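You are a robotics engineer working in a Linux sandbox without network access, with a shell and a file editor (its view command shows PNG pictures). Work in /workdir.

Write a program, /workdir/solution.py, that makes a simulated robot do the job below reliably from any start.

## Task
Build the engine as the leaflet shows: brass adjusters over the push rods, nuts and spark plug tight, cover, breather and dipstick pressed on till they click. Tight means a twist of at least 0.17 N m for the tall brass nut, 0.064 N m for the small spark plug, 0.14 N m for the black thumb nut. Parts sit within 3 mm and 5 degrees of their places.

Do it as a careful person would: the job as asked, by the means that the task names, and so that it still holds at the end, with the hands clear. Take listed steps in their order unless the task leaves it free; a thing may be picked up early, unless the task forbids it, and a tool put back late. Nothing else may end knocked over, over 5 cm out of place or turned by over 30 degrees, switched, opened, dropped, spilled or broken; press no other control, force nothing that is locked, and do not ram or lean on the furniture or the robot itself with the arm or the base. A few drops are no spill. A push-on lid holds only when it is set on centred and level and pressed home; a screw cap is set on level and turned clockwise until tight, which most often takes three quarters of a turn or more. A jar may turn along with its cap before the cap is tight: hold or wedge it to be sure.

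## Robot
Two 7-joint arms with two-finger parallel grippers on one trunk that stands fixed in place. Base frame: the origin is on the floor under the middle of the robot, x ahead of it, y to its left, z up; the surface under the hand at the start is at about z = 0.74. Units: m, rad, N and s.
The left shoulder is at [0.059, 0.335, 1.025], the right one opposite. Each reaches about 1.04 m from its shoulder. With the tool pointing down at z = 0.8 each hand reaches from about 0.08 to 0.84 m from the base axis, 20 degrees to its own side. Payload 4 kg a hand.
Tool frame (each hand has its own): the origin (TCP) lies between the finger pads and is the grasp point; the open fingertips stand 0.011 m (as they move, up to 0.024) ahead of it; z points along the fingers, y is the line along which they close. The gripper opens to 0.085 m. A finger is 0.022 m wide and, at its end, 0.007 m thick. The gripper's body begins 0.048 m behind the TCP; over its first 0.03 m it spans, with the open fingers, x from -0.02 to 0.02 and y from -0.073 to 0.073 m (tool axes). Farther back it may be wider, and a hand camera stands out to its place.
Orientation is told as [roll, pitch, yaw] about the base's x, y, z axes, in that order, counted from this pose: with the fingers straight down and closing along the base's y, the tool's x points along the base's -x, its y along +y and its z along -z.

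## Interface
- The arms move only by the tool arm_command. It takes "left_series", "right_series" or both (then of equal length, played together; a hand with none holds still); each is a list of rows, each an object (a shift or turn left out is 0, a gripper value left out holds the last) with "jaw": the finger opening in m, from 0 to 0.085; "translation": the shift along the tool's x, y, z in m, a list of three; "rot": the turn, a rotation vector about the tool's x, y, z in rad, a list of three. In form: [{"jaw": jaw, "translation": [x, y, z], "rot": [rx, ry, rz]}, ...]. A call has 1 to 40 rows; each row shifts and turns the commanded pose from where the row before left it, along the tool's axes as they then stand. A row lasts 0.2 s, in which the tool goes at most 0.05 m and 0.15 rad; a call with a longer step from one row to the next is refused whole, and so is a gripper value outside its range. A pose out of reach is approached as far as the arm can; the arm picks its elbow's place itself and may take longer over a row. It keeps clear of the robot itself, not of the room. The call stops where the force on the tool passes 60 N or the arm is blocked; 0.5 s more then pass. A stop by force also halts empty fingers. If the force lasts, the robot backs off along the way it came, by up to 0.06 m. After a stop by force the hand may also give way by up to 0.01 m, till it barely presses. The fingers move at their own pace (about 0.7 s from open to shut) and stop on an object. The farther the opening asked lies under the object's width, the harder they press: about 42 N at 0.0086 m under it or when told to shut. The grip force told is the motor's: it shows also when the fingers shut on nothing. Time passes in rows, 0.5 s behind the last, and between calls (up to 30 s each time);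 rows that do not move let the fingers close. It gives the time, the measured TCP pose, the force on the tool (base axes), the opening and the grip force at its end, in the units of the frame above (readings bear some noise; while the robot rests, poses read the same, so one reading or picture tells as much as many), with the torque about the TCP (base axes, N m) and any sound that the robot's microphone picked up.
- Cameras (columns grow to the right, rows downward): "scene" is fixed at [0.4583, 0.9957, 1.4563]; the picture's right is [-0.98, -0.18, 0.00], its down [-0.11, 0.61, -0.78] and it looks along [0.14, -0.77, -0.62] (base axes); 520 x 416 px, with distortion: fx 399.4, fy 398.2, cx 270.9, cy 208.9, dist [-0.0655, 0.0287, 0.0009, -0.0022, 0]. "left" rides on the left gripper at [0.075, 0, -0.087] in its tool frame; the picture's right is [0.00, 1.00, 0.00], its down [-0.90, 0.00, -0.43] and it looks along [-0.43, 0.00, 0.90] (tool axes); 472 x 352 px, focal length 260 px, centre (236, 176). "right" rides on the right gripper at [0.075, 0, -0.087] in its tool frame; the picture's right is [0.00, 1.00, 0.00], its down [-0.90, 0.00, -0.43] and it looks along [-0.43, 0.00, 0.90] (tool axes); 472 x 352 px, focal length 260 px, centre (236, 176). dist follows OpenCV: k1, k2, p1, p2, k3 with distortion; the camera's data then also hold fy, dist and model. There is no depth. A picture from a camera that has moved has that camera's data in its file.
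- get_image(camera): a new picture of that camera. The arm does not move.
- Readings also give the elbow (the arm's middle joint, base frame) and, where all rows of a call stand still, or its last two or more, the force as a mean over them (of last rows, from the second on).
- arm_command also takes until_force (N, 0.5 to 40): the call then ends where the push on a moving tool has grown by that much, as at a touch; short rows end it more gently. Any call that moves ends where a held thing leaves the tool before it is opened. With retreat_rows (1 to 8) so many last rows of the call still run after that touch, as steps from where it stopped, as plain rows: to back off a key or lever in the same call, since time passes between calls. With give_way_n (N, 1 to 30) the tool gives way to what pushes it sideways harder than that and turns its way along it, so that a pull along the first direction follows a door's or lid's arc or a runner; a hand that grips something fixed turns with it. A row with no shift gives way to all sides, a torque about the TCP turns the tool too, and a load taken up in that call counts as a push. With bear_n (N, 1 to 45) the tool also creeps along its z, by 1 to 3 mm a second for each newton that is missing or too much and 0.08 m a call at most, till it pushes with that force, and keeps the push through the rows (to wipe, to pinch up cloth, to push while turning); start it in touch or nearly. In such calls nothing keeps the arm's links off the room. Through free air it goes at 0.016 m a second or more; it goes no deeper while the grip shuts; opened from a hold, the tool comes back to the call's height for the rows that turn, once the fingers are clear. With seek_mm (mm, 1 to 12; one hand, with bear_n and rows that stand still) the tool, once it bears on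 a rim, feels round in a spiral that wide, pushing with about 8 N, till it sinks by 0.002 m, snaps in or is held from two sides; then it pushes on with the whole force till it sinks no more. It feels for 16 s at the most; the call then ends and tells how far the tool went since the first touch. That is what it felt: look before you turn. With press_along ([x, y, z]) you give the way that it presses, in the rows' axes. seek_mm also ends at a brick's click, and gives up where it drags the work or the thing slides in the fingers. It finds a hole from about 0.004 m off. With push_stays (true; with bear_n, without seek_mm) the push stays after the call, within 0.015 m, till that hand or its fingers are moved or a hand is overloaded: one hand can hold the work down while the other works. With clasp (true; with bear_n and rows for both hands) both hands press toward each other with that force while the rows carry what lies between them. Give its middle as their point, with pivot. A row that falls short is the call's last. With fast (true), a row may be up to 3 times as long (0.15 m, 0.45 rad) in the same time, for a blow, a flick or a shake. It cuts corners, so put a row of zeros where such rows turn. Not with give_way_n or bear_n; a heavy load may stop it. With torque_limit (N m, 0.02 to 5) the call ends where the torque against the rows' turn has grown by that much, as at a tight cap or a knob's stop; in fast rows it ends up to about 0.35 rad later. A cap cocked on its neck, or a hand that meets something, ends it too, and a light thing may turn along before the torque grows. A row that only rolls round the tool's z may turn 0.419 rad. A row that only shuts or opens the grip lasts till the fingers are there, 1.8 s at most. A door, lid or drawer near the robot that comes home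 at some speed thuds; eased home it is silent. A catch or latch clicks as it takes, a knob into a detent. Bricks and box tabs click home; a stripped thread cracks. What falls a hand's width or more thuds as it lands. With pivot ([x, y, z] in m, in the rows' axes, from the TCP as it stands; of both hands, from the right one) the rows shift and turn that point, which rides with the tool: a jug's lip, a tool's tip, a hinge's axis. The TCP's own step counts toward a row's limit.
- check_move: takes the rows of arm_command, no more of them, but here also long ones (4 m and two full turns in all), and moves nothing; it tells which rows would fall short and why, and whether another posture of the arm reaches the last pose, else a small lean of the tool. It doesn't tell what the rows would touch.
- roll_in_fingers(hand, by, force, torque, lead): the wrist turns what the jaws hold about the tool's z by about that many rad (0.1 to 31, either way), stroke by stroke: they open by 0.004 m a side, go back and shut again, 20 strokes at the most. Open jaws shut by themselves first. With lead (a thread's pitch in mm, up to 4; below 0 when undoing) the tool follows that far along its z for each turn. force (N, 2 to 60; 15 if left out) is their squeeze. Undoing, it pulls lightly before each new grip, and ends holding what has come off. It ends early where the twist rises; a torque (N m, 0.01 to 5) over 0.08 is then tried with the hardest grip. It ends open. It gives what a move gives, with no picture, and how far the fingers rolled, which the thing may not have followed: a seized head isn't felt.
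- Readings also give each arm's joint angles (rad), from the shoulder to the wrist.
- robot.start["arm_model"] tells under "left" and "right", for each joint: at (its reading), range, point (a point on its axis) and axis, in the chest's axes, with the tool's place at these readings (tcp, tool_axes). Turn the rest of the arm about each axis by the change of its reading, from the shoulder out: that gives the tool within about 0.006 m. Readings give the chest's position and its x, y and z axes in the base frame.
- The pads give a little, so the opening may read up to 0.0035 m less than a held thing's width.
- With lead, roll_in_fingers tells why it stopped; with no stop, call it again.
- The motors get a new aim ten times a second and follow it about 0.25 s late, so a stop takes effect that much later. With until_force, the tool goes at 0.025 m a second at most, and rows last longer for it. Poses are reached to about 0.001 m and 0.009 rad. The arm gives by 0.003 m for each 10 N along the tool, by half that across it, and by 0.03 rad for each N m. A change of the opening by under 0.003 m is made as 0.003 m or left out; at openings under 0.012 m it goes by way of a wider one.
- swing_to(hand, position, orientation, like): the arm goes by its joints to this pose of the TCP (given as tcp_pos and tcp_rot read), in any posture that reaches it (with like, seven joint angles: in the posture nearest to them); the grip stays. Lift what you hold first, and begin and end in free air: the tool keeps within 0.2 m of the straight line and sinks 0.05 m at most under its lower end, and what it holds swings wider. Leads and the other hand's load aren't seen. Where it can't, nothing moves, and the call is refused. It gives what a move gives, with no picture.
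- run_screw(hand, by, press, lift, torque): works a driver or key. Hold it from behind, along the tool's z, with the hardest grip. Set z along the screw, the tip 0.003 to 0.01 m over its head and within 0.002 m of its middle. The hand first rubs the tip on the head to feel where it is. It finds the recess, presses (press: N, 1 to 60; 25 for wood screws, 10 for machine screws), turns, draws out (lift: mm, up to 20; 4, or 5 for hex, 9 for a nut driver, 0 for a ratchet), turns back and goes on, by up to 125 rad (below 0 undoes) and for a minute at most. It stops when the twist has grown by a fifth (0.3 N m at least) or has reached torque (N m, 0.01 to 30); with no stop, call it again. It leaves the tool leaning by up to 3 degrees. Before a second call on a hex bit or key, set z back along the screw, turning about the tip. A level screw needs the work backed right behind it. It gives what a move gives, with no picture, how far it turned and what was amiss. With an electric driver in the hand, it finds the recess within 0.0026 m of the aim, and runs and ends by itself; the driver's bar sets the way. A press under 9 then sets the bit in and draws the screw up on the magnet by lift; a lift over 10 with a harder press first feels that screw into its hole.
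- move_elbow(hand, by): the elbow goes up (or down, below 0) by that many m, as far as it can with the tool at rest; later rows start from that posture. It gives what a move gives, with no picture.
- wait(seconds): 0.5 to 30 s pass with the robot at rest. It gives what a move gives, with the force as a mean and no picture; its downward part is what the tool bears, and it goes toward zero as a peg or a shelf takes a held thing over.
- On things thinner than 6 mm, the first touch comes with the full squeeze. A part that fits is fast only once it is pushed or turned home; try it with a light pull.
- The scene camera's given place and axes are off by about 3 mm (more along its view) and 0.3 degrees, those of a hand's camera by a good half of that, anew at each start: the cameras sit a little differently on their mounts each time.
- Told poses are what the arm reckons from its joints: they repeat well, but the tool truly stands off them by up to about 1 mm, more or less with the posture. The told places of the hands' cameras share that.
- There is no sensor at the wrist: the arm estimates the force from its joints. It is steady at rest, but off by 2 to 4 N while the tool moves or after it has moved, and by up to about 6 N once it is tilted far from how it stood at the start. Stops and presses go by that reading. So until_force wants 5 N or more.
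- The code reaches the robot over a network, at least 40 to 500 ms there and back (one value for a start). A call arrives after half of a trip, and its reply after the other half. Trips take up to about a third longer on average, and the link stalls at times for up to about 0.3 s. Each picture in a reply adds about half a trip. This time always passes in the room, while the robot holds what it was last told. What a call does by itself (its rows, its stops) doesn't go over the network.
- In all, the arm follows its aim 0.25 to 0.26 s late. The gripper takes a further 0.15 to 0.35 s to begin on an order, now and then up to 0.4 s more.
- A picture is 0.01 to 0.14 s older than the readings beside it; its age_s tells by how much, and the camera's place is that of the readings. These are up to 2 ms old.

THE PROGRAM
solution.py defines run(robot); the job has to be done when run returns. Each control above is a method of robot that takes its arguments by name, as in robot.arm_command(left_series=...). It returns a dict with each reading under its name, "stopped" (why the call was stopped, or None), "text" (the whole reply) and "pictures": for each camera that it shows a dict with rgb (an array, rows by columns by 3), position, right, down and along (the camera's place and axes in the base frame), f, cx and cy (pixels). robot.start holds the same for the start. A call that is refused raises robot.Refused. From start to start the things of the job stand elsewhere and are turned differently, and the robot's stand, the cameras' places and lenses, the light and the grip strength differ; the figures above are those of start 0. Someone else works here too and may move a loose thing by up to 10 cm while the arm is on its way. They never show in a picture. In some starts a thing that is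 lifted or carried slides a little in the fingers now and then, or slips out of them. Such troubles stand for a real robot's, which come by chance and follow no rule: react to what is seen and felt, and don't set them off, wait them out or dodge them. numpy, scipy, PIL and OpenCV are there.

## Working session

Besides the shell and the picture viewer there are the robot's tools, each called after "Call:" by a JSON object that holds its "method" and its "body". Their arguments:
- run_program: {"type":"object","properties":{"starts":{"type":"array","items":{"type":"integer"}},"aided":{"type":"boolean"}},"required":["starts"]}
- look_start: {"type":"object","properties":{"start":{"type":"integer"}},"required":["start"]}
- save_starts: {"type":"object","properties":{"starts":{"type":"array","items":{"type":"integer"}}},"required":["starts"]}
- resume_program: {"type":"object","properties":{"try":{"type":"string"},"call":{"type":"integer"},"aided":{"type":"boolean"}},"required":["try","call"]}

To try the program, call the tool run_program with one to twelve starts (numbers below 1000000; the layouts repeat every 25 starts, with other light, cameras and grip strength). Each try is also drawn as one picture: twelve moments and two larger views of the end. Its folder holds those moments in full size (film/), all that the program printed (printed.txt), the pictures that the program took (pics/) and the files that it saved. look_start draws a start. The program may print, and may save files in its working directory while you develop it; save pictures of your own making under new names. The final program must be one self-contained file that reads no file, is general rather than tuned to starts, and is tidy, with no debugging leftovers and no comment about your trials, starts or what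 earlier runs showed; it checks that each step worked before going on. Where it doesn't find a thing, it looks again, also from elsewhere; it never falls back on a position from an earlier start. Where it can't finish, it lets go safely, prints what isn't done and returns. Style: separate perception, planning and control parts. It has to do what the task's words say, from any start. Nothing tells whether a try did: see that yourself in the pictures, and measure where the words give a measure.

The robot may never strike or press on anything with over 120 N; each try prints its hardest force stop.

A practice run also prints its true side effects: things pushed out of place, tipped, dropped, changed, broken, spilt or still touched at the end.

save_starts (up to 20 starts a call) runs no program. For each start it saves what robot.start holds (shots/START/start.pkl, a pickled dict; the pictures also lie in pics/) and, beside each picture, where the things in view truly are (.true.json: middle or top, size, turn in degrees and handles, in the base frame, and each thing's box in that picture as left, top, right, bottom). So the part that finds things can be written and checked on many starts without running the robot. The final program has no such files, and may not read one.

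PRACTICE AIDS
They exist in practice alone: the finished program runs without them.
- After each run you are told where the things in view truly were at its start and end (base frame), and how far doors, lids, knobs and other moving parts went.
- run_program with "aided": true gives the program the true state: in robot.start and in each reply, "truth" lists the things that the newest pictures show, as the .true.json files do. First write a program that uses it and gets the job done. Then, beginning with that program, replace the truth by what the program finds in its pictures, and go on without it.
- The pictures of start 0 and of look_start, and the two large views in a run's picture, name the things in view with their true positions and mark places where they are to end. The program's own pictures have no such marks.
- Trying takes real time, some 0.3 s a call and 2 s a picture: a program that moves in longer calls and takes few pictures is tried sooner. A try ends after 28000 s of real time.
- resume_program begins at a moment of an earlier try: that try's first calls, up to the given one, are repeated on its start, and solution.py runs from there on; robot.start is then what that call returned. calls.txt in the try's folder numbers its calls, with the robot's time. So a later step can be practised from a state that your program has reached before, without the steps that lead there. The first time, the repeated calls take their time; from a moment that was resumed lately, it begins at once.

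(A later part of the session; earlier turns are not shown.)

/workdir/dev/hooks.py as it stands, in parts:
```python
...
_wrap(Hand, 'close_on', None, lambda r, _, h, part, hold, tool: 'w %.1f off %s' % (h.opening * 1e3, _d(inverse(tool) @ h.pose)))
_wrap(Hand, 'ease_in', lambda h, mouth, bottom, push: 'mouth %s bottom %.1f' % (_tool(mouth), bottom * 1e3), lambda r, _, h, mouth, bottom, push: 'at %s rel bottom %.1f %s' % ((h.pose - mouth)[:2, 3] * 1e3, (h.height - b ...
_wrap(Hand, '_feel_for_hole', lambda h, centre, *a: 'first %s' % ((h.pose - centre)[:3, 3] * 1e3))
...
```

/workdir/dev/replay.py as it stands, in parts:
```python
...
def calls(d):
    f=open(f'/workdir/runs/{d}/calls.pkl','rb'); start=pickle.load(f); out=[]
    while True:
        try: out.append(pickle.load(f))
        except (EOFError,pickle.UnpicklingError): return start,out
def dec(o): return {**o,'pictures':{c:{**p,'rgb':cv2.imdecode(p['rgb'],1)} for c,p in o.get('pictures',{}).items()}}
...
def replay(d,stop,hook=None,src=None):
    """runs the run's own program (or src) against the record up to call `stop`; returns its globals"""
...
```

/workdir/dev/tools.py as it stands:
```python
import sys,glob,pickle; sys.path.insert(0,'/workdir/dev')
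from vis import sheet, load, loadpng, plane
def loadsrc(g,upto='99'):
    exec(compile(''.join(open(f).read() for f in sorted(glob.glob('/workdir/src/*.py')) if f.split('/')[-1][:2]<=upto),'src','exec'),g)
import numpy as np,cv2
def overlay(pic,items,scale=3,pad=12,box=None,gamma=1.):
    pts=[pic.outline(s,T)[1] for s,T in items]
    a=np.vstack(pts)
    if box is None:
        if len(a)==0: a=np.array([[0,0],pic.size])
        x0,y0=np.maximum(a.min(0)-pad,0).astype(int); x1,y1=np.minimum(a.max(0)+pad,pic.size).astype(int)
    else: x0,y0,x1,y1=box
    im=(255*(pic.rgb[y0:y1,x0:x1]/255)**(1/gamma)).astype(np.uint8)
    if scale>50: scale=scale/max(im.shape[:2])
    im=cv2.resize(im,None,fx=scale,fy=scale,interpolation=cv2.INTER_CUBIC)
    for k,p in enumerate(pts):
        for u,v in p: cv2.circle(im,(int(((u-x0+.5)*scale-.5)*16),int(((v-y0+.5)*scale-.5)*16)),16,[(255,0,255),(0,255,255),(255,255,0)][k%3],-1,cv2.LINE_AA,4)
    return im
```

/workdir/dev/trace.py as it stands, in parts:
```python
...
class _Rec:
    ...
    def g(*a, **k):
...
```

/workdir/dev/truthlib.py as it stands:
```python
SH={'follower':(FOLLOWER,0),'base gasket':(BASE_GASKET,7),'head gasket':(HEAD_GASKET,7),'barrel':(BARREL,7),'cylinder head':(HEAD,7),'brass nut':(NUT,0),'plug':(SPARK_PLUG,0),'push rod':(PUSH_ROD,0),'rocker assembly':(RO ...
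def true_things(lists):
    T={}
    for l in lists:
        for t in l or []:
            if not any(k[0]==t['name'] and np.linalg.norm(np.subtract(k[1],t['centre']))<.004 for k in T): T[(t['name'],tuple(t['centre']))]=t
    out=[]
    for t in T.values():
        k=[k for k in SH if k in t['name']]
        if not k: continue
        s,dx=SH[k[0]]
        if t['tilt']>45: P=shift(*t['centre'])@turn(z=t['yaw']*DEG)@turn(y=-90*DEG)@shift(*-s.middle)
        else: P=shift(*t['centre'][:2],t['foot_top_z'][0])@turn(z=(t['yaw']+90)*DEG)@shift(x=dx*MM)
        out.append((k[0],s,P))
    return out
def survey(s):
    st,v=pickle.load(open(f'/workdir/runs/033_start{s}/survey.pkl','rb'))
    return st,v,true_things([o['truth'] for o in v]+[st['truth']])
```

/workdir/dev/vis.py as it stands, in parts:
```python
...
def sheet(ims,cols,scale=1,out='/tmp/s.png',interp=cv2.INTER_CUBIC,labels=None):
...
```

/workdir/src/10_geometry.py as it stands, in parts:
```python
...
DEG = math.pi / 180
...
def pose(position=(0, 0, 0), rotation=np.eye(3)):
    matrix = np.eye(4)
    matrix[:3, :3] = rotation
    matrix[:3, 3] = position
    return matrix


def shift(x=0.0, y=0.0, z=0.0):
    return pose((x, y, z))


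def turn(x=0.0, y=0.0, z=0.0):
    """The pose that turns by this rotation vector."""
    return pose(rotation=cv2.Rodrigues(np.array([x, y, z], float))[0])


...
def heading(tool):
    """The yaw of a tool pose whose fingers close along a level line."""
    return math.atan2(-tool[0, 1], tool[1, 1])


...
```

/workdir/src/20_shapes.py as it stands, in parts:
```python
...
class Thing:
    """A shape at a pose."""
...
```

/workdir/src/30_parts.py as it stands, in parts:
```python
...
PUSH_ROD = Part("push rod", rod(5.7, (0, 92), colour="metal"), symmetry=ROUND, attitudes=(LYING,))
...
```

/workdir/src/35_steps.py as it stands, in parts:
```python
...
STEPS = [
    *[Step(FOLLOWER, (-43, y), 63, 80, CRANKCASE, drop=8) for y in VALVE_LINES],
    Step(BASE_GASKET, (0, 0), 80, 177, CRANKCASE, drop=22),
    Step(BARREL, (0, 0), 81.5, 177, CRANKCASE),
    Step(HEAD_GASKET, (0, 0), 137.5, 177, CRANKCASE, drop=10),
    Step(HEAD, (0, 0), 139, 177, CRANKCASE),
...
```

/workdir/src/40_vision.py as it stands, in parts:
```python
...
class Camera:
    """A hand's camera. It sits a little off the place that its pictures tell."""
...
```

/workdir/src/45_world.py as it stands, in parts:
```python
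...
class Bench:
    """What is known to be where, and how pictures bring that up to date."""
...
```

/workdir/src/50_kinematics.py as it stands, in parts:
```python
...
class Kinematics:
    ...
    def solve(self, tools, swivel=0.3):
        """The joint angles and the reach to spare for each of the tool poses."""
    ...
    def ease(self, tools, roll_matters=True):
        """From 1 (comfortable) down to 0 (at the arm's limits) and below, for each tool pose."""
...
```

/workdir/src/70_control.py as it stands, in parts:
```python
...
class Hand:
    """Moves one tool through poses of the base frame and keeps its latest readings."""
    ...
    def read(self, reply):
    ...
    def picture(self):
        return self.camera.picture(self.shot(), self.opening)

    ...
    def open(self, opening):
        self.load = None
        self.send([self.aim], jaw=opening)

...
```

```bash
cd /workdir; grep "=====\|held\|sight_load\|TROUBLE\|!\|search\|close_on" runs/035_start0/log.txt | cut -c1-150 | sed 's/  */ /g; s/sight_load -> /SL /; s/picture -> //' | head -150
```

```text
 30 121 bring ===== 0 cam follower
 39 144 close_on -> w 11.8 off [-0.3 0.6 -0.0](0.1 0.1 -0.2)
 40 144 held w11.8 T[-0.1 -0.4 -0. ] tilt 0/0
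 42 147 held w11.8 T[0.5 0.1 0.3] tilt 0/0
 42 147 SL 0.35/1.00 mid [-0. 0. -0.] turn [-0. -0. -0.] T[0.4 0.1 0.3] tilt 0/0
 44 151 held w11.8 T[-0.1 0.3 -0.6] tilt 0/0
 44 151 SL 0.37/1.00 mid [-0.7 -0. -0.3] turn [-0. -0.1 -0. ] T[-0.8 0.4 -0.6] tilt 0/0
 48 157 held w11.8 T[-0.3 -0.3 -0.4] tilt 0/0
 51 160 bring ===== 1 cam follower
 59 176 close_on -> w 11.8 off [-0.3 0.0 -0.4](-0.0 0.1 0.0)
 60 176 held w11.8 T[0.5 0.8 0.2] tilt 0/0
 62 179 held w11.8 T[0.7 0.1 0.4] tilt 0/0
 62 179 SL 0.58/1.00 mid [-0.5 -0. -0.4] turn [ 0. -0. 0.] T[0.2 0.1 0.7] tilt 0/0
 64 183 held w11.8 T[0.2 0. 0.5] tilt 0/0
 64 183 SL 0.49/1.00 mid [-0. -0. 0.] turn [0. 0. 0.] T[0.2 0. 0.5] tilt 0/0
 68 190 held w11.8 T[0.5 0.4 0.7] tilt 0/0
 71 193 bring ===== 2 base gasket
 80 217 close_on -> w 8.9 off [0.3 0.1 -0.2](-0.0 0.4 0.2)
 81 217 held w8.9 T[ 0.2 0.1 -0.2] tilt 0/0
 83 220 held w8.9 T[0.3 0.1 0.3] tilt 0/0
 83 220 SL 0.71/1.00 mid [ 0.8 0. -0.6] turn [ 0. -0.1 0. ] T[ 0.4 -0.8 0.9] tilt 0/0
 85 224 held w8.9 T[0.1 0.2 0.7] tilt 0/0
 85 224 SL 0.76/1.00 mid [ 0.1 0.1 -0.1] turn [-0. -0.1 -0. ] T[0. 0.1 0.8] tilt 0/0
 90 241 held w8.9 T[ 0.4 -0.1 0.9] tilt 0/0
 93 245 bring ===== 3 barrel
 101 262 close_on -> w 14.8 off [0.6 -0.0 0.1](0.2 -0.3 -0.0)
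 102 262 held w14.8 T[-0.3 -0.1 -0. ] tilt 0/0
 104 264 held w14.8 T[ 0.2 -0.3 0.3] tilt 0/0
 104 264 SL 0.66/0.88 mid [ 0.4 0.1 -0.4] turn [-0. -0.2 0. ] T[0.3 0.1 0.7] tilt 0/0
 106 271 held w14.8 T[0.6 0.1 4.6] tilt 0/0
 106 271 SL 0.74/1.00 mid [-0. 0.1 3.6] turn [ 0. -0.2 -0. ] T[0.5 0.2 1. ] tilt 0/0
 108 272 held w14.8 T[-0.4 0.1 0.7] tilt 0/0
 108 272 SL 0.75/1.00 mid [-0. 0. -0.] turn [ 0. -0. -0.] T[-0.4 0.1 0.7] tilt 0/0
 115 296 held w14.8 T[-0.1 0.1 1. ] tilt 0/0
 118 300 bring ===== 4 head gasket
 126 316 close_on -> w 8.9 off [-0.1 -0.7 -1.0](0.2 -0.3 0.3)
 127 316 held w8.9 T[-0.3 1. -0.1] tilt 0/0
 129 318 held w8.9 T[ 0.2 -0.1 -0.4] tilt 0/0
 129 318 SL 0.80/1.00 mid [ 0.7 -0. -0.5] turn [ 0. -0.2 0. ] T[ 0.2 -0.8 0. ] tilt 0/0
 131 323 held w8.9 T[ 0.3 -0.8 0.7] tilt 1/0
 131 323 SL 0.81/1.00 mid [-0. 0. 0.] turn [-0. -0.1 -0. ] T[ 0.3 -0.8 0.7] tilt 1/0
 135 332 held w8.9 T[ 0.7 -0.6 1. ] tilt 0/0
 138 336 bring ===== 5 cylinder head
 146 353 close_on -> w 48.1 off [-0.0 0.1 -0.5](0.1 0.1 -0.1)
 147 353 held w48.1 T[ 0.5 0.3 -0.2] tilt 0/0
 149 355 held w48.1 T[0.8 0.6 0.4] tilt 0/0
 149 355 SL 0.57/1.00 mid [ 0.7 -0. 0.1] turn [ 0. 0.2 -0. ] T[0.2 0.1 0.3] tilt 0/0
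 151 361 held w48.1 T[ 0.2 0.2 -0.3] tilt 1/0
 151 361 SL 0.57/0.99 mid [ 0.1 -0. -0.1] turn [0. 0.1 0. ] T[ 0.2 0.2 -0.2] tilt 1/0
 156 373 held w48.1 T[-0.4 0. 0.7] tilt 0/0
 159 378 bring ===== 6 brass nut
 168 406 close_on -> w 21.8 off [-0.5 -0.1 -0.6](-0.1 0.1 0.1)
 169 406 held w21.8 T[ 0. -0.5 -0.1] tilt 90/90
 171 408 held w21.8 T[ 0.3 0.2 -0.2] tilt 90/90
 171 408 SL 0.53/1.00 mid [-0.1 0. -0.4] turn [-0. -0. -0.] T[0.3 0.1 0.2] tilt 90/90
 172 410 ! arm_command ['heard: thud', 'stopped in row 7 (right hand): the held thing left the tool; the commanded pose is now the measured one'
 172 410 TROUBLE in insert Slipped the brass nut slipped out
 178 428 search -> brass nut [669.8 -157.2 750.9]
 186 451 close_on -> w 21.8 off [0.4 0.2 0.0](0.3 0.3 -0.0)
 187 451 held w21.8 T[ 0.4 -0.8 -0.3] tilt 90/90
 189 453 held w21.8 T[ 0.4 -0. -0.3] tilt 90/90
 189 453 SL 0.47/1.00 mid [-0.5 -0. -0.6] turn [ 0. -0. -0.] T[ 0.5 -0.1 0.5] tilt 90/90
 191 458 held w21.8 T[-0.2 0.8 -0.4] tilt 0/0
 191 458 SL 0.62/1.00 mid [ 0.1 -0. -0.1] turn [0. 0. 0.] T[-0.2 0.9 -0.3] tilt 0/0
 195 464 held w21.8 T[ 0.2 0.3 -0.8] tilt 0/0
 198 468 bring ===== 7 brass nut
 207 494 close_on -> w 21.8 off [-0.1 0.2 -0.4](-0.1 -0.0 -0.1)
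 208 494 held w21.8 T[-0.3 0.3 -0. ] tilt 90/90
 210 497 held w21.8 T[-0.3 0.1 -0.5] tilt 90/90
 210 497 SL 0.55/0.54 mid [-0.2 -0. -0.7] turn [ 0. -0. -0.] T[-0.2 0.2 0.1] tilt 90/90
 211 500 ! arm_command ['heard: thud', 'stopped in row 11 (right hand): the held thing left the tool; the commanded pose is now the measured one
 211 500 TROUBLE in insert Slipped the brass nut slipped out
 217 517 search -> brass nut [575.5 -233.3 750.9]
 221 529 TROUBLE in pick_up Moved the brass nut has been moved
 224 543 search -> brass nut [576.4 -232.6 750.9]
 228 556 TROUBLE in pick_up Moved the brass nut has been moved
 231 570 search -> brass nut [575.4 -233.1 750.9]
 235 582 TROUBLE in pick_up Moved the brass nut has been moved
 238 596 search -> brass nut [576.4 -232.5 750.9]
 246 616 close_on -> w 21.8 off [0.5 0.4 -0.5](0.2 0.2 -0.1)
 247 616 held w21.8 T[ 0.2 0.3 -0.2] tilt 90/90
 249 619 held w21.8 T[-0.1 0.3 -1.1] tilt 90/90
 249 619 SL 0.49/1.00 mid [-0.2 0. -0.7] turn [-0. 0. -0.] T[-0. 0.4 -0.4] tilt 90/90
 251 623 held w21.8 T[ 0.3 -0. 0.1] tilt 0/0
 251 623 SL 0.67/1.00 mid [ 0.1 -0. -0.3] turn [0. 0.1 0. ] T[ 0.3 -0.2 0.3] tilt 0/0
 256 630 held w21.8 T[-0. -0.5 0.1] tilt 0/0
 259 634 bring ===== 8 brass nut
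 268 660 TROUBLE in close_on Trouble the fingers did not close on the brass nut as they should
 276 693 search -> brass nut [792.3 95.5 750.9]
 291 752 close_on -> w 21.8 off [0.5 0.5 0.3](0.1 0.0 -0.2)
 292 752 held w21.8 T[ 0.2 -0.3 -0. ] tilt 90/90
 294 754 held w21.8 T[-0.3 -0.2 -0.5] tilt 90/90
 294 754 SL 0.62/0.92 mid [-0.1 -0. -0.4] turn [-0. 0.1 0. ] T[-0.6 -0.3 -0.1] tilt 90/90
 303 777 TROUBLE in pick_up Moved the brass nut has been moved
 306 791 search -> brass nut [406.7 -11.7 750.9]
 319 838 close_on -> w 21.8 off [-0.4 0.7 -0.2](0.1 -0.1 0.0)
 320 838 held w21.8 T[-0. 0.5 -0. ] tilt 90/90
 322 840 held w21.8 T[-0. -0.1 -0.3] tilt 90/90
 322 840 SL 0.59/0.99 mid [-0.2 0. -0.4] turn [0. 0.1 0. ] T[-0.1 0. 0.1] tilt 90/90
 324 844 held w21.8 T[ 0.6 -0.4 -0.4] tilt 0/0
 324 844 SL 0.72/1.00 mid [ 0. -0. -0.4] turn [0. 0. 0.] T[ 0.6 -0.7 -0.1] tilt 0/0
 329 852 held w21.8 T[-0.1 -0.6 0.4] tilt 0/0
 332 856 bring ===== 9 brass nut
 340 875 close_on -> w 34.0 off [-0.1 0.1 -0.5](0.0 0.2 -0.0)
 341 875 held w34.0 T[ 0.4 -0.1 0.1] tilt 90/90
 356 921 close_on -> w 21.8 off [0.0 -0.2 -0.6](0.2 -0.0 0.0)
 357 921 held w21.8 T[-0.7 1.1 0.2] tilt 90/90
 359 924 held w21.8 T[-0.9 0.9 -0.4] tilt 90/90
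 359 924 SL 0.51/1.00 mid [-0.3 -0. -0.6] turn [ 0. -0. -0.] T[-0.8 0.9 0.3] tilt 90/90
 361 928 held w21.8 T[ 0.3 0.6 -0.3] tilt 0/0
 361 928 SL 0.63/1.00 mid [ 0. -0. -0.2] turn [0. 0. 0.] T[ 0.3 0.7 -0.2] tilt 0/0
 365 933 held w21.8 T[-0. 0.2 -0.6] tilt 0/0
 368 937 bring ===== 10 spark plug
 377 963 close_on -> w 11.8 off [0.3 0.3 -0.8](0.1 0.0 0.1)
 378 963 held w11.8 T[-0.3 -0.2 -0.1] tilt 1/0
 380 965 held w11.8 T[ 0.4 -0.2 0.1] tilt 1/0
 380 965 SL 0.59/0.64 mid [-0.4 0. -0.1] turn [0. 0. 0.] T[ 0.1 -0.1 0.1] tilt 1/0
 382 970 held w11.5 T[ 0.4 -0.4 0.1] tilt 0/0
 382 970 SL 0.55/0.66 mid [-0.3 -0. -0.1] turn [ 0. -0. 0.] T[ 0.2 -0.7 0.2] tilt 0/0
 402 1002 held w11.5 T[-0.7 -0.5 -0.3] tilt 0/0
 405 1006 bring ===== 11 push rod
 413 1024 close_on -> w 5.9 off [-0.1 0.1 -0.5](0.1 0.0 0.3)
 414 1024 held w5.9 T[-3.6 -4.7 0.1] tilt 0/0
 416 1026 held w5.9 T[-3.6 -4.7 -0.2] tilt 0/0
 416 1026 SL 0.70/1.00 mid [-12.2 -0.1 -9.8] turn [ 0.1 -20.2 0.1] T[-11.5 -18. 2.2] tilt 0/20
 418 1032 held w5.9 T[-20.2 0.7 -5.3] tilt 21/0
 418 1032 SL 0.57/1.00 mid [-0.1 0. -0.1] turn [ 0. -0. 0.] T[-20.3 0.7 -5.3] tilt 21/0
 503 1180 TROUBLE in _feel_for_hole Trouble the push rod finds no way in
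```

```bash
cd /workdir; cat > /tmp/a.py <<'E'
exec(open('/workdir/dev/replay.py').read()); loadsrc(globals())
np.set_printoptions(suppress=True,precision=2,linewidth=200)
class R: pass
def show(d,rng,side='right'):
    st,c=calls(d); r=R(); r.start=st; h=Hand(r,side)
    for i,(n,k,o) in enumerate([(0,{side+'_series':[]},st)]+c):
        if side+'_series' not in k: continue
        before=h.pose; h.read(o)
        if i in rng:
            P=[before]
            for row in k[side+'_series']: P.append(P[-1]@pose(row['translation'],turn(*row['rot'])[:3,:3]))
            print(i,len(P)-1,h.pose[:3,3],'%.0f'%(heading(h.pose)/DEG),'q',h.joints,'model',h.kinematics.solve(h.pose)[0][0],'ease %.2f'%h.kinematics.ease(np.array(P),False).min())
            if 'out of reach' in o['text']: print(np.c_[np.array(P)[:,:3,3],h.kinematics.solve(np.array(P))[0]][::4])
show('035_start106',range(4)); show('035_start104',range(196,204)); show('035_start102',[405,406,407,408,488,489,490,491])
E
python3 /tmp/a.py
```

```text
0 0 [ 0.42 -0.35  1.07] -0 q [ 2.02 -0.62  1.4   1.68  0.61  1.58  2.49] model [-0.95  0.24 -1.13  1.66  0.22  1.39  2.93] ease 0.00
2 39 [ 0.43 -0.13  1.03] 131 q [ 3.06 -0.77  1.6   1.63  1.01  1.85 -2.33] model [ 0.29  0.39 -0.7   1.6   0.62  1.46 -1.96] ease 0.00
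[[ 0.42 -0.35  1.07 -0.95  0.24 -1.13  1.66  0.22  1.39  2.93]
 [ 0.44 -0.31  1.07 -0.72  0.26 -1.01  1.61  0.22  1.4   2.83]
 [ 0.44 -0.27  1.06 -0.56  0.27 -0.97  1.6   0.27  1.38  2.3 ]
 [ 0.44 -0.25  1.06 -0.47  0.27 -0.98  1.63  0.33  1.37  1.64]
 [ 0.44 -0.23  1.05 -0.36  0.27 -0.96  1.64  0.39  1.37  0.99]
 [ 0.44 -0.21  1.05 -0.23  0.29 -0.92  1.65  0.45  1.37  0.34]
 [ 0.43 -0.19  1.04 -0.08  0.31 -0.87  1.65  0.5   1.39 -0.31]
 [ 0.43 -0.17  1.04  0.07  0.33 -0.8   1.63  0.55  1.41 -0.95]
 [ 0.43 -0.15  1.03  0.21  0.37 -0.74  1.61  0.6   1.45 -1.58]
 [ 0.43 -0.13  1.03  0.35  0.41 -0.67  1.58  0.64  1.48 -2.19]]
3 24 [ 0.42 -0.68  1.  ] -150 q [ 1.69 -1.06  1.42  1.38  1.09  1.79  0.49] model [-1.09  0.54 -0.53  1.36  0.27  1.32  1.07] ease 0.15
196 2 [0.59 0.09 0.96] -90 q [-0.29  1.33 -1.45  1.41  0.57  0.63  0.9 ] model [ 0.06  0.86 -0.4   1.43 -1.04  0.84  2.01] ease 1.00
197 5 [0.59 0.09 0.95] -90 q [-0.28  1.34 -1.43  1.41  0.57  0.62  0.9 ] model [ 0.07  0.87 -0.39  1.44 -1.04  0.83  2.01] ease 1.00
198 9 [0.59 0.09 0.94] -90 q [-0.28  1.36 -1.43  1.42  0.58  0.61  0.91] model [ 0.07  0.89 -0.39  1.44 -1.06  0.82  2.05] ease 1.00
200 1 [0.59 0.09 0.94] -90 q [-0.28  1.36 -1.43  1.42  0.58  0.61  0.91] model [ 0.07  0.89 -0.39  1.44 -1.06  0.82  2.05] ease 1.00
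201 7 [0.59 0.09 1.  ] -90 q [-0.28  1.25 -1.47  1.36  0.52  0.69  0.87] model [ 0.06  0.79 -0.42  1.39 -0.97  0.88  1.87] ease 1.00
203 30 [ 0.44 -0.29  0.85] 80 q [-0.52  1.55 -1.99  1.96  1.4   2.05  3.06] model [-0.24  0.53 -0.59  1.99  0.54  0.81 -2.43] ease 1.00
[[ 0.59  0.09  1.    0.06  0.79 -0.42  1.39 -0.97  0.88  1.87]
 [ 0.58  0.06  0.99  0.01  0.74 -0.44  1.45 -0.84  0.86  2.05]
 [ 0.55 -0.01  0.97 -0.06  0.66 -0.47  1.55 -0.59  0.84  2.41]
 [ 0.53 -0.07  0.94 -0.13  0.6  -0.51  1.64 -0.34  0.83  2.77]
 [ 0.5  -0.14  0.91 -0.19  0.55 -0.55  1.73 -0.09  0.83  3.12]
 [ 0.48 -0.2   0.89 -0.23  0.52 -0.58  1.83  0.16  0.82 -2.83]
 [ 0.45 -0.27  0.86 -0.25  0.52 -0.59  1.94  0.43  0.81 -2.52]
 [ 0.43 -0.32  0.84 -0.25  0.54 -0.58  2.03  0.65  0.82 -2.32]]
405 40 [0.57 0.06 1.  ] -180 q [ 1.36  0.61  0.62  1.67  0.74  0.49 -1.51] model [ 0.63  0.61 -0.51  1.65  1.41  0.98 -1.9 ] ease 1.00
406 40 [0.57 0.06 1.  ] -180 q [ 1.36  0.61  0.62  1.67  0.74  0.49 -1.51] model [ 0.63  0.6  -0.51  1.66  1.41  0.98 -1.9 ] ease 1.00
407 3 [0.57 0.06 1.  ] -180 q [ 1.36  0.6   0.62  1.68  0.74  0.48 -1.5 ] model [ 0.62  0.6  -0.52  1.66  1.41  0.98 -1.9 ] ease 1.00
408 7 [0.57 0.06 1.  ] -180 q [ 1.37  0.61  0.64  1.68  0.75  0.47 -1.52] model [ 0.63  0.6  -0.52  1.67  1.43  0.97 -1.92] ease 1.00
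488 7 [0.57 0.06 1.  ] -180 q [ 1.38  0.62  0.65  1.67  0.72  0.48 -1.5 ] model [ 0.63  0.61 -0.51  1.65  1.42  0.98 -1.91] ease 1.00
489 3 [0.57 0.06 1.02] -180 q [ 1.36  0.58  0.62  1.64  0.7   0.53 -1.45] model [ 0.63  0.58 -0.52  1.62  1.37  1.   -1.84] ease 1.00
490 31 [ 0.59 -0.26  0.99] 20 q [-1.09  1.05 -1.57  1.98  1.15  0.5   2.42] model [-0.75  0.46 -0.66  2.01 -1.09  0.48 -1.86] ease -0.60
491 30 [ 0.62 -0.27  0.97] 49 q [-0.98  1.48 -1.93  1.9   1.52  1.02  3.05] model [-0.68  0.53 -0.58  1.92 -1.07  0.5  -1.11] ease 0.61
[[ 0.59 -0.26  0.99 -0.75  0.46 -0.66  2.01 -1.09  0.48 -1.86]
 [ 0.61 -0.27  0.97 -0.7   0.51 -0.6   1.94 -1.08  0.5  -1.29]
 [ 0.63 -0.28  0.96 -0.66  0.57 -0.55  1.87 -1.05  0.52 -0.74]
 [ 0.66 -0.29  0.95 -0.63  0.63 -0.5   1.79 -1.01  0.54 -0.2 ]
 [ 0.68 -0.31  0.94 -0.61  0.69 -0.47  1.71 -0.98  0.56  0.34]
 [ 0.7  -0.32  0.93 -0.59  0.75 -0.44  1.62 -0.94  0.59  0.87]
 [ 0.73 -0.33  0.92 -0.57  0.81 -0.41  1.53 -0.9   0.62  1.39]
 [ 0.74 -0.34  0.91 -0.55  0.85 -0.4   1.45 -0.86  0.64  1.78]]
```

```bash
cd /workdir; cat > dev/ctxhook.py <<'E'
import sys as _sys
_CTX = open(globals().get('CTXFILE', 'ctx.pkl'), 'wb')
_pic0 = Hand.picture
def _ctx_picture(h):
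    r = _pic0(h); f = _S['f']; fr = _sys._getframe(1); names = []
    while fr: names.append(fr.f_code.co_name); fr = fr.f_back
    ser = lambda ts: [(t.shape.name, t.pose.copy()) for t in ts]
    _pk.dump(dict(n=_S['n'], side=h.side, opening=h.opening, cam=dict(h.camera.__dict__), stack=[n for n in names if hasattr(Fitter, n)], step=f and len(STEPS) - len(f.to_do),
                  load=h.load and ser([h.load])[0], fixed=f and ser(f.bench.fixed), loose=f and ser(f.bench.loose)), _CTX); _CTX.flush()
    return r
Hand.picture = _ctx_picture
E
echo "if not globals().get('REPLAY'): exec(open('/workdir/dev/ctxhook.py').read())" > /tmp/line
cat > /tmp/a.py <<'E'
exec(open('/workdir/dev/replay.py').read())
d=sys.argv[1]
def hook(g): g['CTXFILE']=f'/workdir/runs/{d}/ctx.pkl'; exec(open('/workdir/dev/ctxhook.py').read(),g)
replay(d,9999,hook)
E
export OMP_NUM_THREADS=1 OPENBLAS_NUM_THREADS=1
(python3 /tmp/a.py 035_start0; python3 /tmp/a.py 034_start25) >/dev/null 2>&1 & (python3 /tmp/a.py 035_start102; python3 /tmp/a.py 035_start104) >/dev/null 2>&1; wait; cat /tmp/line >> dev/hooks.py
cat > dev/data.py <<'E'
"""dataset of the pictures in traced runs, rebuilt with the current src"""
exec(open('/workdir/dev/replay.py').read()); loadsrc(globals()); exec(open('/workdir/dev/truthlib.py').read())
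np.set_printoptions(suppress=True,precision=1,linewidth=200)
PARTS={p.name:p for p in Bench.SEARCH_ORDER}
class Shot:
    def __init__(s,d,x,o):
        s.d=d; s.__dict__.update(x); s.o=o; s.truth=o.get('truth') or []
        T=lambda l:[Thing(PARTS[n],P) for n,P in l or []]
        s.fixed,s.loose=T(s.fixed),T(s.loose); s.load=s.load and T([s.load])[0]; s.part=STEPS[s.step].part if s.step is not None else None
    @cached_property
    def pic(s):
        c=Camera(); c.__dict__.update(s.cam); return c.picture(dec(s.o)['pictures'][s.side],s.opening)
    def bench(s):
        b=Bench(); b.fixed,b.loose=list(s.fixed),list(s.loose); return b
    def true(s,part,near):
        tr=[t for t in s.truth if any(k in t['name'] and v[0] is part for k,v in SH.items())]
        return min(tr,key=lambda t:np.linalg.norm(near-t['centre']),default=None)
def shots(d):
    st,c=calls(d); f=open(f'/workdir/runs/{d}/ctx.pkl','rb'); out={}
    while True:
        try: x=pickle.load(f)
        except EOFError: return out
        off=x['n']-1 if not out and c[x['n']-1:x['n']] and c[x['n']-1][0]=='get_image' else None
        out[x['n']]=Shot(d,x,c[x['n']-1-BASE.get(d,0)][2])
BASE={}
E
ls -la runs/03[45]*/ctx.pkl; for d in 102 104; do grep -A40 "===== 11" runs/035_start$d/log.txt | cut -c1-150 | sed 's/  */ /g' | grep -v _tap | head -16; done;  grep -A14 "===== 11" runs/035_start0/log.txt | cut -c1-150 | sed 's/  */ /g' | head -7
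```

```text
-rw-r--r-- 1 agent agent 297800 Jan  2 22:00 runs/034_start25/ctx.pkl
-rw-r--r-- 1 agent agent 517408 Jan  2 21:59 runs/035_start0/ctx.pkl
-rw-r--r-- 1 agent agent 402777 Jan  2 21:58 runs/035_start102/ctx.pkl
-rw-r--r-- 1 agent agent 479975 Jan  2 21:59 runs/035_start104/ctx.pkl
 387 885 bring ===== 11 push rod
 387 885 choose -> push rod right [745.5 -338.3 843.7]-135/30 > [568.4 60.5 954.7]-180/30 final c1.6 w6 p14,9
 389 891 review -> push rod True moved [-2.1 -1.8 0. ] 0deg score 0.50 T[-0.6 -1.1 0. ] tilt 0/0
 389 891 review -> push rod True moved [-0.4 0.4 0. ] 0deg score 0.72 T[0.6 0.2 0. ] tilt 0/0
 389 891 pick_up push rod right [743.4 -340.1 843.7]-135/30 > [568.4 60.5 954.7]-180/30 final c1.7 w6 p14,9
 391 895 review -> push rod True moved [1.7 1.8 0. ] 0deg score 0.68 T[1.1 0.7 0. ] tilt 0/0
 391 895 refine -> push rod [751.0 -332.3 745.0](0.0 0.0 0.1) by [-0.1 -0.1 0. ] T[1. 0.7 0. ] tilt 0/0
 395 904 close_on -> w 5.6 off [-0.3 -0.4 -0.3](-0.1 0.2 -0.1)
 396 904 picture -> held w5.6 T[0.9 0.8 0. ] tilt 0/0
 398 906 picture -> held w5.6 T[ 0.9 0.9 -0.5] tilt 0/0
 398 906 sight_load -> 0.41/1.00 mid [ 0. 0.2 -0.1] turn [-0. 0.3 -0. ] T[ 1. 0.7 -0.4] tilt 0/0
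 398 906 insert 
 400 912 picture -> held w5.6 T[ 1.5 -0.6 -0.1] tilt 0/0
 400 912 sight_load -> 0.55/0.96 mid [-12.2 0.1 -10.8] turn [ -0.1 -20.1 -0.1] T[-14.4 -0.8 3.2] tilt 0/20
 402 914 picture -> held w5.6 T[-15.2 -0.2 -1.5] tilt 20/0
 402 914 sight_load -> 0.48/1.00 mid [0. 0. 0.] turn [-0. -0. -0.] T[-15.2 -0.2 -1.6] tilt 20/0
 337 726 bring ===== 11 push rod
 337 726 choose -> push rod right [743.8 -237.4 843.7]-135/30 > [568.2 161.1 954.7]-180/30 final c1.7 w6 p14,9
 340 739 review -> push rod True moved [-1.5 -2.8 0. ] 0deg score 0.54 T[-1.7 -1.3 0. ] tilt 0/0
 340 739 review -> push rod True moved [ 0.7 -1.9 0. ] 0deg score 0.61 T[0.7 0. 0. ] tilt 0/0
 340 739 pick_up push rod right [744.1 -241.6 843.7]-120/30 > [568.2 161.1 954.7]-180/30 final c1.7 w6 p14,9
 342 742 review -> push rod True moved [0.8 1.7 0. ] 0deg score 0.72 T[-0.9 0.4 0. ] tilt 0/0
 342 742 refine -> push rod [749.1 -232.8 745.0](0.0 0.0 -0.2) by [-0. -0.2 0. ] T[-0.9 0.2 0. ] tilt 0/0
 346 750 close_on -> w 5.9 off [-0.4 0.1 -0.4](0.1 -0.0 -0.1)
 347 750 picture -> held w5.9 T[-1.1 0.5 -0. ] tilt 0/0
 349 752 picture -> held w5.9 T[-0.6 0.3 -0.5] tilt 0/0
 349 752 sight_load -> 0.66/1.00 mid [-13.2 -0.1 -12.6] turn [ 0.1 -16.3 0.1] T[ -9.6 -14.9 3.9] tilt 0/16
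 349 752 insert 
 351 758 picture -> held w5.9 T[-18.3 -0. -0.5] tilt 16/0
 351 758 sight_load -> 0.51/1.00 mid [ 0.1 -0. 0.1] turn [0. 0. 0.] T[-18.1 -0. -0.5] tilt 16/0
 351 758 drift -> cylinder head [-1. -0.4 -0. ] -0.03deg
 351 758 ease_in mouth [570.4 160.9 999.9]-180/46 bottom 950.9
 405 1006 bring ===== 11 push rod
 405 1006 choose -> push rod right [696.4 -289.8 843.7]-120/30 > [518.7 110.3 954.7]-180/30 final c1.7 w6 p14,9
 407 1012 review -> push rod True moved [-0.5 -0.5 0. ] 0deg score 0.69 T[0.1 0.1 0. ] tilt 0/0
 407 1012 review -> push rod True moved [1.4 2.4 0. ] 0deg score 0.57 T[0.9 0.4 0. ] tilt 0/0
 407 1012 pick_up push rod right [695.9 -290.2 843.7]-120/30 > [518.7 110.3 954.7]-180/30 final c1.7 w6 p14,9
 409 1016 review -> push rod True moved [-3.1 -3.4 0. ] 0deg score 0.40 T[-3. -3.3 0. ] tilt 0/0
 409 1016 refine -> push rod [696.6 -287.9 745.0](0.0 0.0 -0.1) by [-0.3 -1.6 0. ] T[-3.4 -4.9 0. ] tilt 0/0
```

```bash
cd /workdir; cat > /tmp/a.py <<'E'
exec(open('/workdir/dev/data.py').read())
ims=[]
S=shots('035_start0')
for n in (407,409):
    s=S[n]; t=[t for t in s.true_all] if 0 else None
    P=shift(.7,-.283,.745); ims.append(overlay(s.pic,[(PUSH_ROD,P)],scale=330,pad=30))
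for d,ns in (('035_start0',(414,416)),('035_start102',(396,398,400)),('035_start104',(347,349))):
    S=shots(d)
    for n in ns: ims.append(overlay(S[n].pic,[(PUSH_ROD,shift(z=9))],scale=330,box=(186,150,296,260)))
sheet(ims,5)
E
python3 /tmp/a.py
```

```text
(no output)
```

View /tmp/s.png

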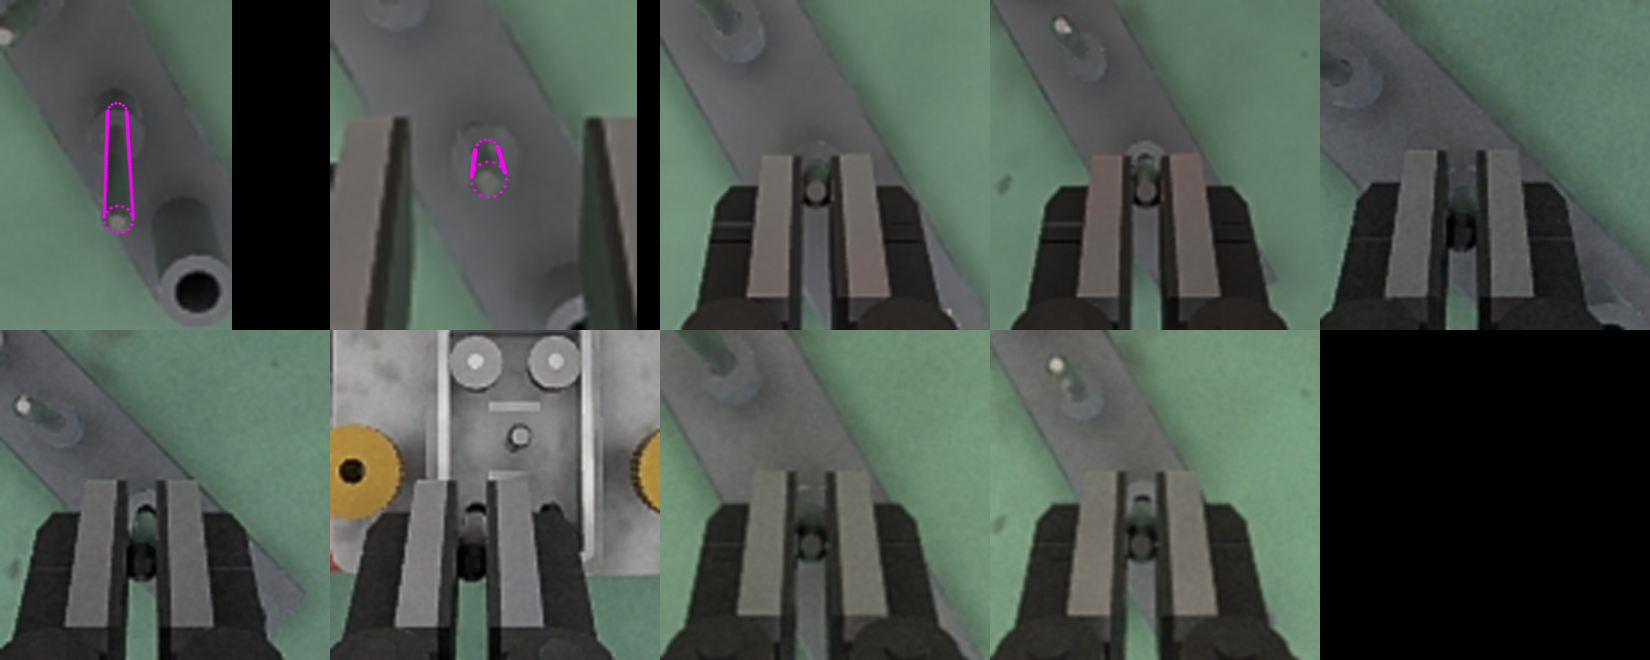

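```bash
cd /workdir; f() { cut -c1-170 | sed 's/  */ /g; s/sight_load -> /SL /; s/picture -> //; s/cam follower/cf/g; s/brass nut/nut/g'; }; sed -n '/===== 0/,/===== 2/p' runs/035_start102/log.txt | f | awk '/_tap/{n++; if(n%40>14) next} {print}' | head -75 | tail -62; echo; grep -B3 "does not sit" runs/035_start104/log.txt | f | grep -v TROUBLE; grep -c _tap runs/035*/log.txt; grep -h "ease_in ->" runs/035*/log.txt | f | cut -d' ' -f6- | paste -sd'|' | sed 's/rel bottom//g; s/ tilt//g'
```

```text
 44 158 drift -> crankcase [0.9 0.3 0.3] -0.09deg
 44 158 ease_in mouth [568.8 58.5 857.4]-165/38 bottom 847.0
 48 166 _feel_for_hole first [-0. 0.2 -1.4]
 50 169 _tap -> [ 0.6 -2.5] z-rim 0.0
 52 173 _tap -> [-0.1 -1.1] z-rim 0.0
 54 176 _tap -> [0.7 0.4] z-rim 0.1
 56 180 _tap -> [-0.8 -1. ] z-rim -0.1
 58 184 _tap -> [-0.3 0.4] z-rim -0.1
 60 188 _tap -> [0.2 0.1] z-rim -0.2
 62 192 _tap -> [-0.5 -0.5] z-rim -0.4
 64 196 _tap -> [ 0.4 -0.7] z-rim -0.3
 66 200 _tap -> [-1.2 -0.2] z-rim -0.5
 68 204 _tap -> [1.1 0. ] z-rim 0.1
 70 207 _tap -> [1.3 0.8] z-rim -0.1
 72 211 _tap -> [-1. 0.9] z-rim 0.3
 74 215 _tap -> [0.3 0.9] z-rim 0.2
 76 218 _tap -> [0.7 0.1] z-rim -0.2
 128 317 _tap -> [-2.7 0.2] z-rim -0.7
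 130 321 _tap -> [-1.9 -0.2] z-rim -0.7
 130 321 TROUBLE in _feel_for_hole Trouble the cf finds no way in
 130 321 recover 
 131 322 set_down [803.8 -62.1 740.0](0.0 0.0 0.0)
 137 340 look_for cf[ 0.8 -0.1 0.8]
 137 340 recover -> False
 137 340 choose -> cf right [797.8 -68.1 777.7]-135/30 > [568.7 58.3 848.7]-165/30 final c1.6 w12 p14,9
 139 343 review -> cf True moved [4. 4.4 0. ] 0deg score 0.90 T[0.8 0.3 0. ] tilt 0/0
 139 343 pick_up cf right [801.8 -63.7 777.7]-135/30 > [568.7 58.3 848.7]-165/30 final c1.6 w12 p14,9
 141 346 review -> cf True moved [-0.6 0.3 0. ] 0deg score 0.66 T[0.2 0.6 0. ] tilt 0/0
 141 346 refine -> cf [807.8 -57.6 740.0](0.0 0.0 -0.1) by [ 0.6 -0.1 0. ] T[0.8 0.4 0. ] tilt 0/0
 145 355 close_on -> w 11.5 off [-0.3 0.5 -0.4](-0.1 0.0 -0.1)
 146 355 held w11.5 T[0.9 0.2 0.2] tilt 1/0
 148 358 held w11.5 T[ 0.8 0.6 -0.4] tilt 1/0
 148 358 SL 0.48/1.00 mid [-0.1 -0. -0. ] turn [0. 0. 0.] T[ 0.7 0.5 -0.4] tilt 1/0
 148 358 insert 
 150 362 held w11.5 T[ 0.4 0.2 -0.5] tilt 0/0
 150 362 SL 0.55/1.00 mid [-0.5 -0. -0.2] turn [ 0. -0.1 0. ] T[-0. 0.1 -0.6] tilt 0/0
 150 362 drift -> crankcase [0.5 0.2 0.3] -0.11deg
 150 362 ease_in mouth [569.4 58.5 858.3]-165/30 bottom 847.5
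 153 369 ease_in -> at [-0.2 -0. ] rel bottom -0.0 T[ 0.2 -0.2 -0.5] tilt 1/0
 154 369 held w11.5 T[ 0.3 -0.3 -0.2] tilt 1/0
 157 373 drift -> crankcase [0.7 0.3 0.2] -0.05deg
 157 373 sight_at -> cf 0.39/1.00 off [0.1 0.0 0.3](-0.1 -0.0 0.0) T[-0.1 0.6 0. ] tilt 0/0
 157 373 is_in_place -> True
 157 373 bring ===== 1 cf
 157 373 choose -> cf right [511.6 -268.6 780.0]-165/0 > [576.9 39.6 851.0]105/0 final c3.0 w12 p14,5
 159 378 review -> cf True moved [-0.2 0. 0. ] 0deg score 0.54 T[0.4 0.4 0. ] tilt 0/0
 159 378 pick_up cf right [511.4 -268.6 780.0]-165/0 > [576.9 39.6 851.0]105/0 final c2.9 w12 p14,5
 161 382 review -> cf True moved [ 0.8 -0.2 0. ] 0deg score 0.64 T[1.2 0.3 0. ] tilt 0/0
 161 382 refine -> cf [512.2 -268.6 740.0](0.0 0.0 -0.1) by [0. 0.1 0. ] T[1.2 0.4 0. ] tilt 0/0
 165 391 close_on -> w 12.1 off [-0.3 -0.1 -0.2](0.1 -0.1 0.3)
 166 391 held w12.1 T[1.2 0.5 0.3] tilt 0/0
 168 394 held w12.1 T[ 0.6 -0.2 0.2] tilt 0/0
 168 394 SL 0.52/1.00 mid [-0.1 0. 0. ] turn [-0. 0. 0.] T[ 0.5 -0.2 0.2] tilt 0/0
 168 394 insert 
 170 399 held w12.1 T[ 0.3 -0.3 0.4] tilt 0/0
 170 399 SL 0.46/1.00 mid [0. 0. 0.] turn [-0. 0.1 0. ] T[ 0.3 -0.4 0.4] tilt 0/0
 170 399 drift -> crankcase [-0.1 -0.5 -0.1] -0.15deg
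 170 399 ease_in mouth [576.8 39.3 860.1]105/0 bottom 845.0
 173 406 ease_in -> at [ 0. -0.2] rel bottom -0.2 T[-0.1 -0.1 0.6] tilt 0/0
 174 406 held w12.1 T[-0.2 -0.2 -0.1] tilt 0/0
 177 411 drift -> crankcase [-0.1 -0.6 0. ] -0.08deg
 177 411 sight_at -> cf 0.64/1.00 off [-0.1 -0.3 -0.5](0.0 0.0 -0.0) T[-0.1 0.6 0. ] tilt 1/0

 235 532 held w22.0 T[-0.5 -0.5 0. ] tilt 90/90
 237 534 held w22.0 T[-0.4 -0.4 -0.1] tilt 90/90
 237 534 SL 0.57/0.24 mid [ 0.2 -0. -0.4] turn [ 0. -0. 0.] T[-0.3 -0.1 0.2] tilt 90/90
--
 252 564 held w22.0 T[-0.2 0.2 0.1] tilt 90/90
 254 567 held w22.0 T[-1. -0. -0.6] tilt 90/90
 254 567 SL 0.57/0.27 mid [ 0. -0. -0.4] turn [-0. -0. -0.] T[-0.9 0.1 -0.3] tilt 90/90
--
 269 597 held w22.0 T[-0.3 -0.2 0. ] tilt 90/90
 271 599 held w22.0 T[-0.1 0.2 -0.4] tilt 90/90
 271 599 SL 0.58/0.27 mid [-0.1 0. -0.5] turn [-0. -0. -0.] T[-0.1 0.2 0. ] tilt 90/90
--
 286 630 held w22.0 T[-0.8 0.1 0.2] tilt 90/90
 288 632 held w22.0 T[-0.2 0.4 0.1] tilt 90/90
 288 632 SL 0.56/0.24 mid [-0. -0. -0.5] turn [ 0. -0. 0.] T[-0.2 0.5 0.6] tilt 90/90
runs/035_start0/log.txt:48
runs/035_start102/log.txt:82
runs/035_start104/log.txt:75
runs/035_start106/log.txt:0
at [0.2 0. ]  0.5 T[-0.1 -0.6 -0.2] 0/0|at [ 0.3 -0.7]  0.4 T[ 0.3 -0.1 -0.1] 0/0|at [ 0.7 -0.6]  0.9 T[ 0.5 -0.3 0.8] 0/0|at [ 0.3 -0.2]  0.5 T[-0.2 0. 1. ] 0/0|at [-0.2 0.2]  1.6 T[ 0.6 -0.5 1. ] 0/0|at [-0. -0.2]  -0.2 T[-0.4 -0. 0.5] 0/0|at [ 0.3 -0. ]  -0.7 T[ 0.3 0.3 -0.7] 0/0|at [-0.1 -0.8]  0.1 T[ 0.1 -0.5 0.1] 0/0|at [ 0.3 -0.8]  0.2 T[ 0.2 -0.7 0.3] 0/0|at [-0.1 0. ]  -0.6 T[-0.2 0.2 -0.6] 0/0|at [ 0.7 -1.1]  -0.2 T[-0.7 -0.9 -0.2] 0/0|at [-0.2 -0. ]  -0.0 T[ 0.2 -0.2 -0.5] 1/0|at [ 0. -0.2]  -0.2 T[-0.1 -0.1 0.6] 0/0|at [ 0.3 -0.8]  1.5 T[ 0. -0.9 1.3] 0/0|at [-0.1 -1. ]  0.3 T[-0.3 -0.2 0.7] 0/0|at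 [-0.2 -0.2]  -0.2 T[0.4 0.3 0.9] 0/0|at [ 0.2 -0.3]  0.6 T[0.5 0.1 1.2] 0/0|at [0.5 0.6]  1.2 T[0.1 0.7 1.3] 0/0|at [-0.3 -0.7]  0.7 T[ 0.2 -0.1 0.8] 0/0|at [0.2 0. ]  0.7 T[0. 0.4 0.6] 0/0|at [0.4 0.3]  0.1 T[0.1 0.6 0.2] 0/0|at [0.1 0.1]  -0.1 T[ 0.3 0.7 -0.1] 0/0|at [-0.4 -0.3]  0.1 T[-0.8 0. -0.4] 0/0|at [ 0. -0.1]  -0.4 T[-0.6 0.2 0. ] 2/0|at [0. 0.1]  1.5 T[-0.4 0.5 -0.1] 0/0|at [0.6 0.2]  0.0 T[-0.4 0.4 -0.4] 0/0|at [ 0.1 -0.2]  1.1 T[0.4 0.5 0.7] 0/0|at [-0.2 -0.4]  -0.0 T[-0.3 0.7 -0.4] 0/0|at [0.4 0.3]  -0.2 T[ 0. 0.5 -0.2] 0/0|at [-0.1 -0.9]  -0.1 T[-0.6 -0.8 -0.1] 0/0|at [ 0.1 -0.5]  0.8 T[-0.6 -0.6 0.7] 0/0|at [-0.1 -0.4]  -0.4 T[-0.6 -0. -0.3] 0/0|at [ 0.5 -0.1]  -0.2 T[ 0. 0.6 -0. ] 0/0
```

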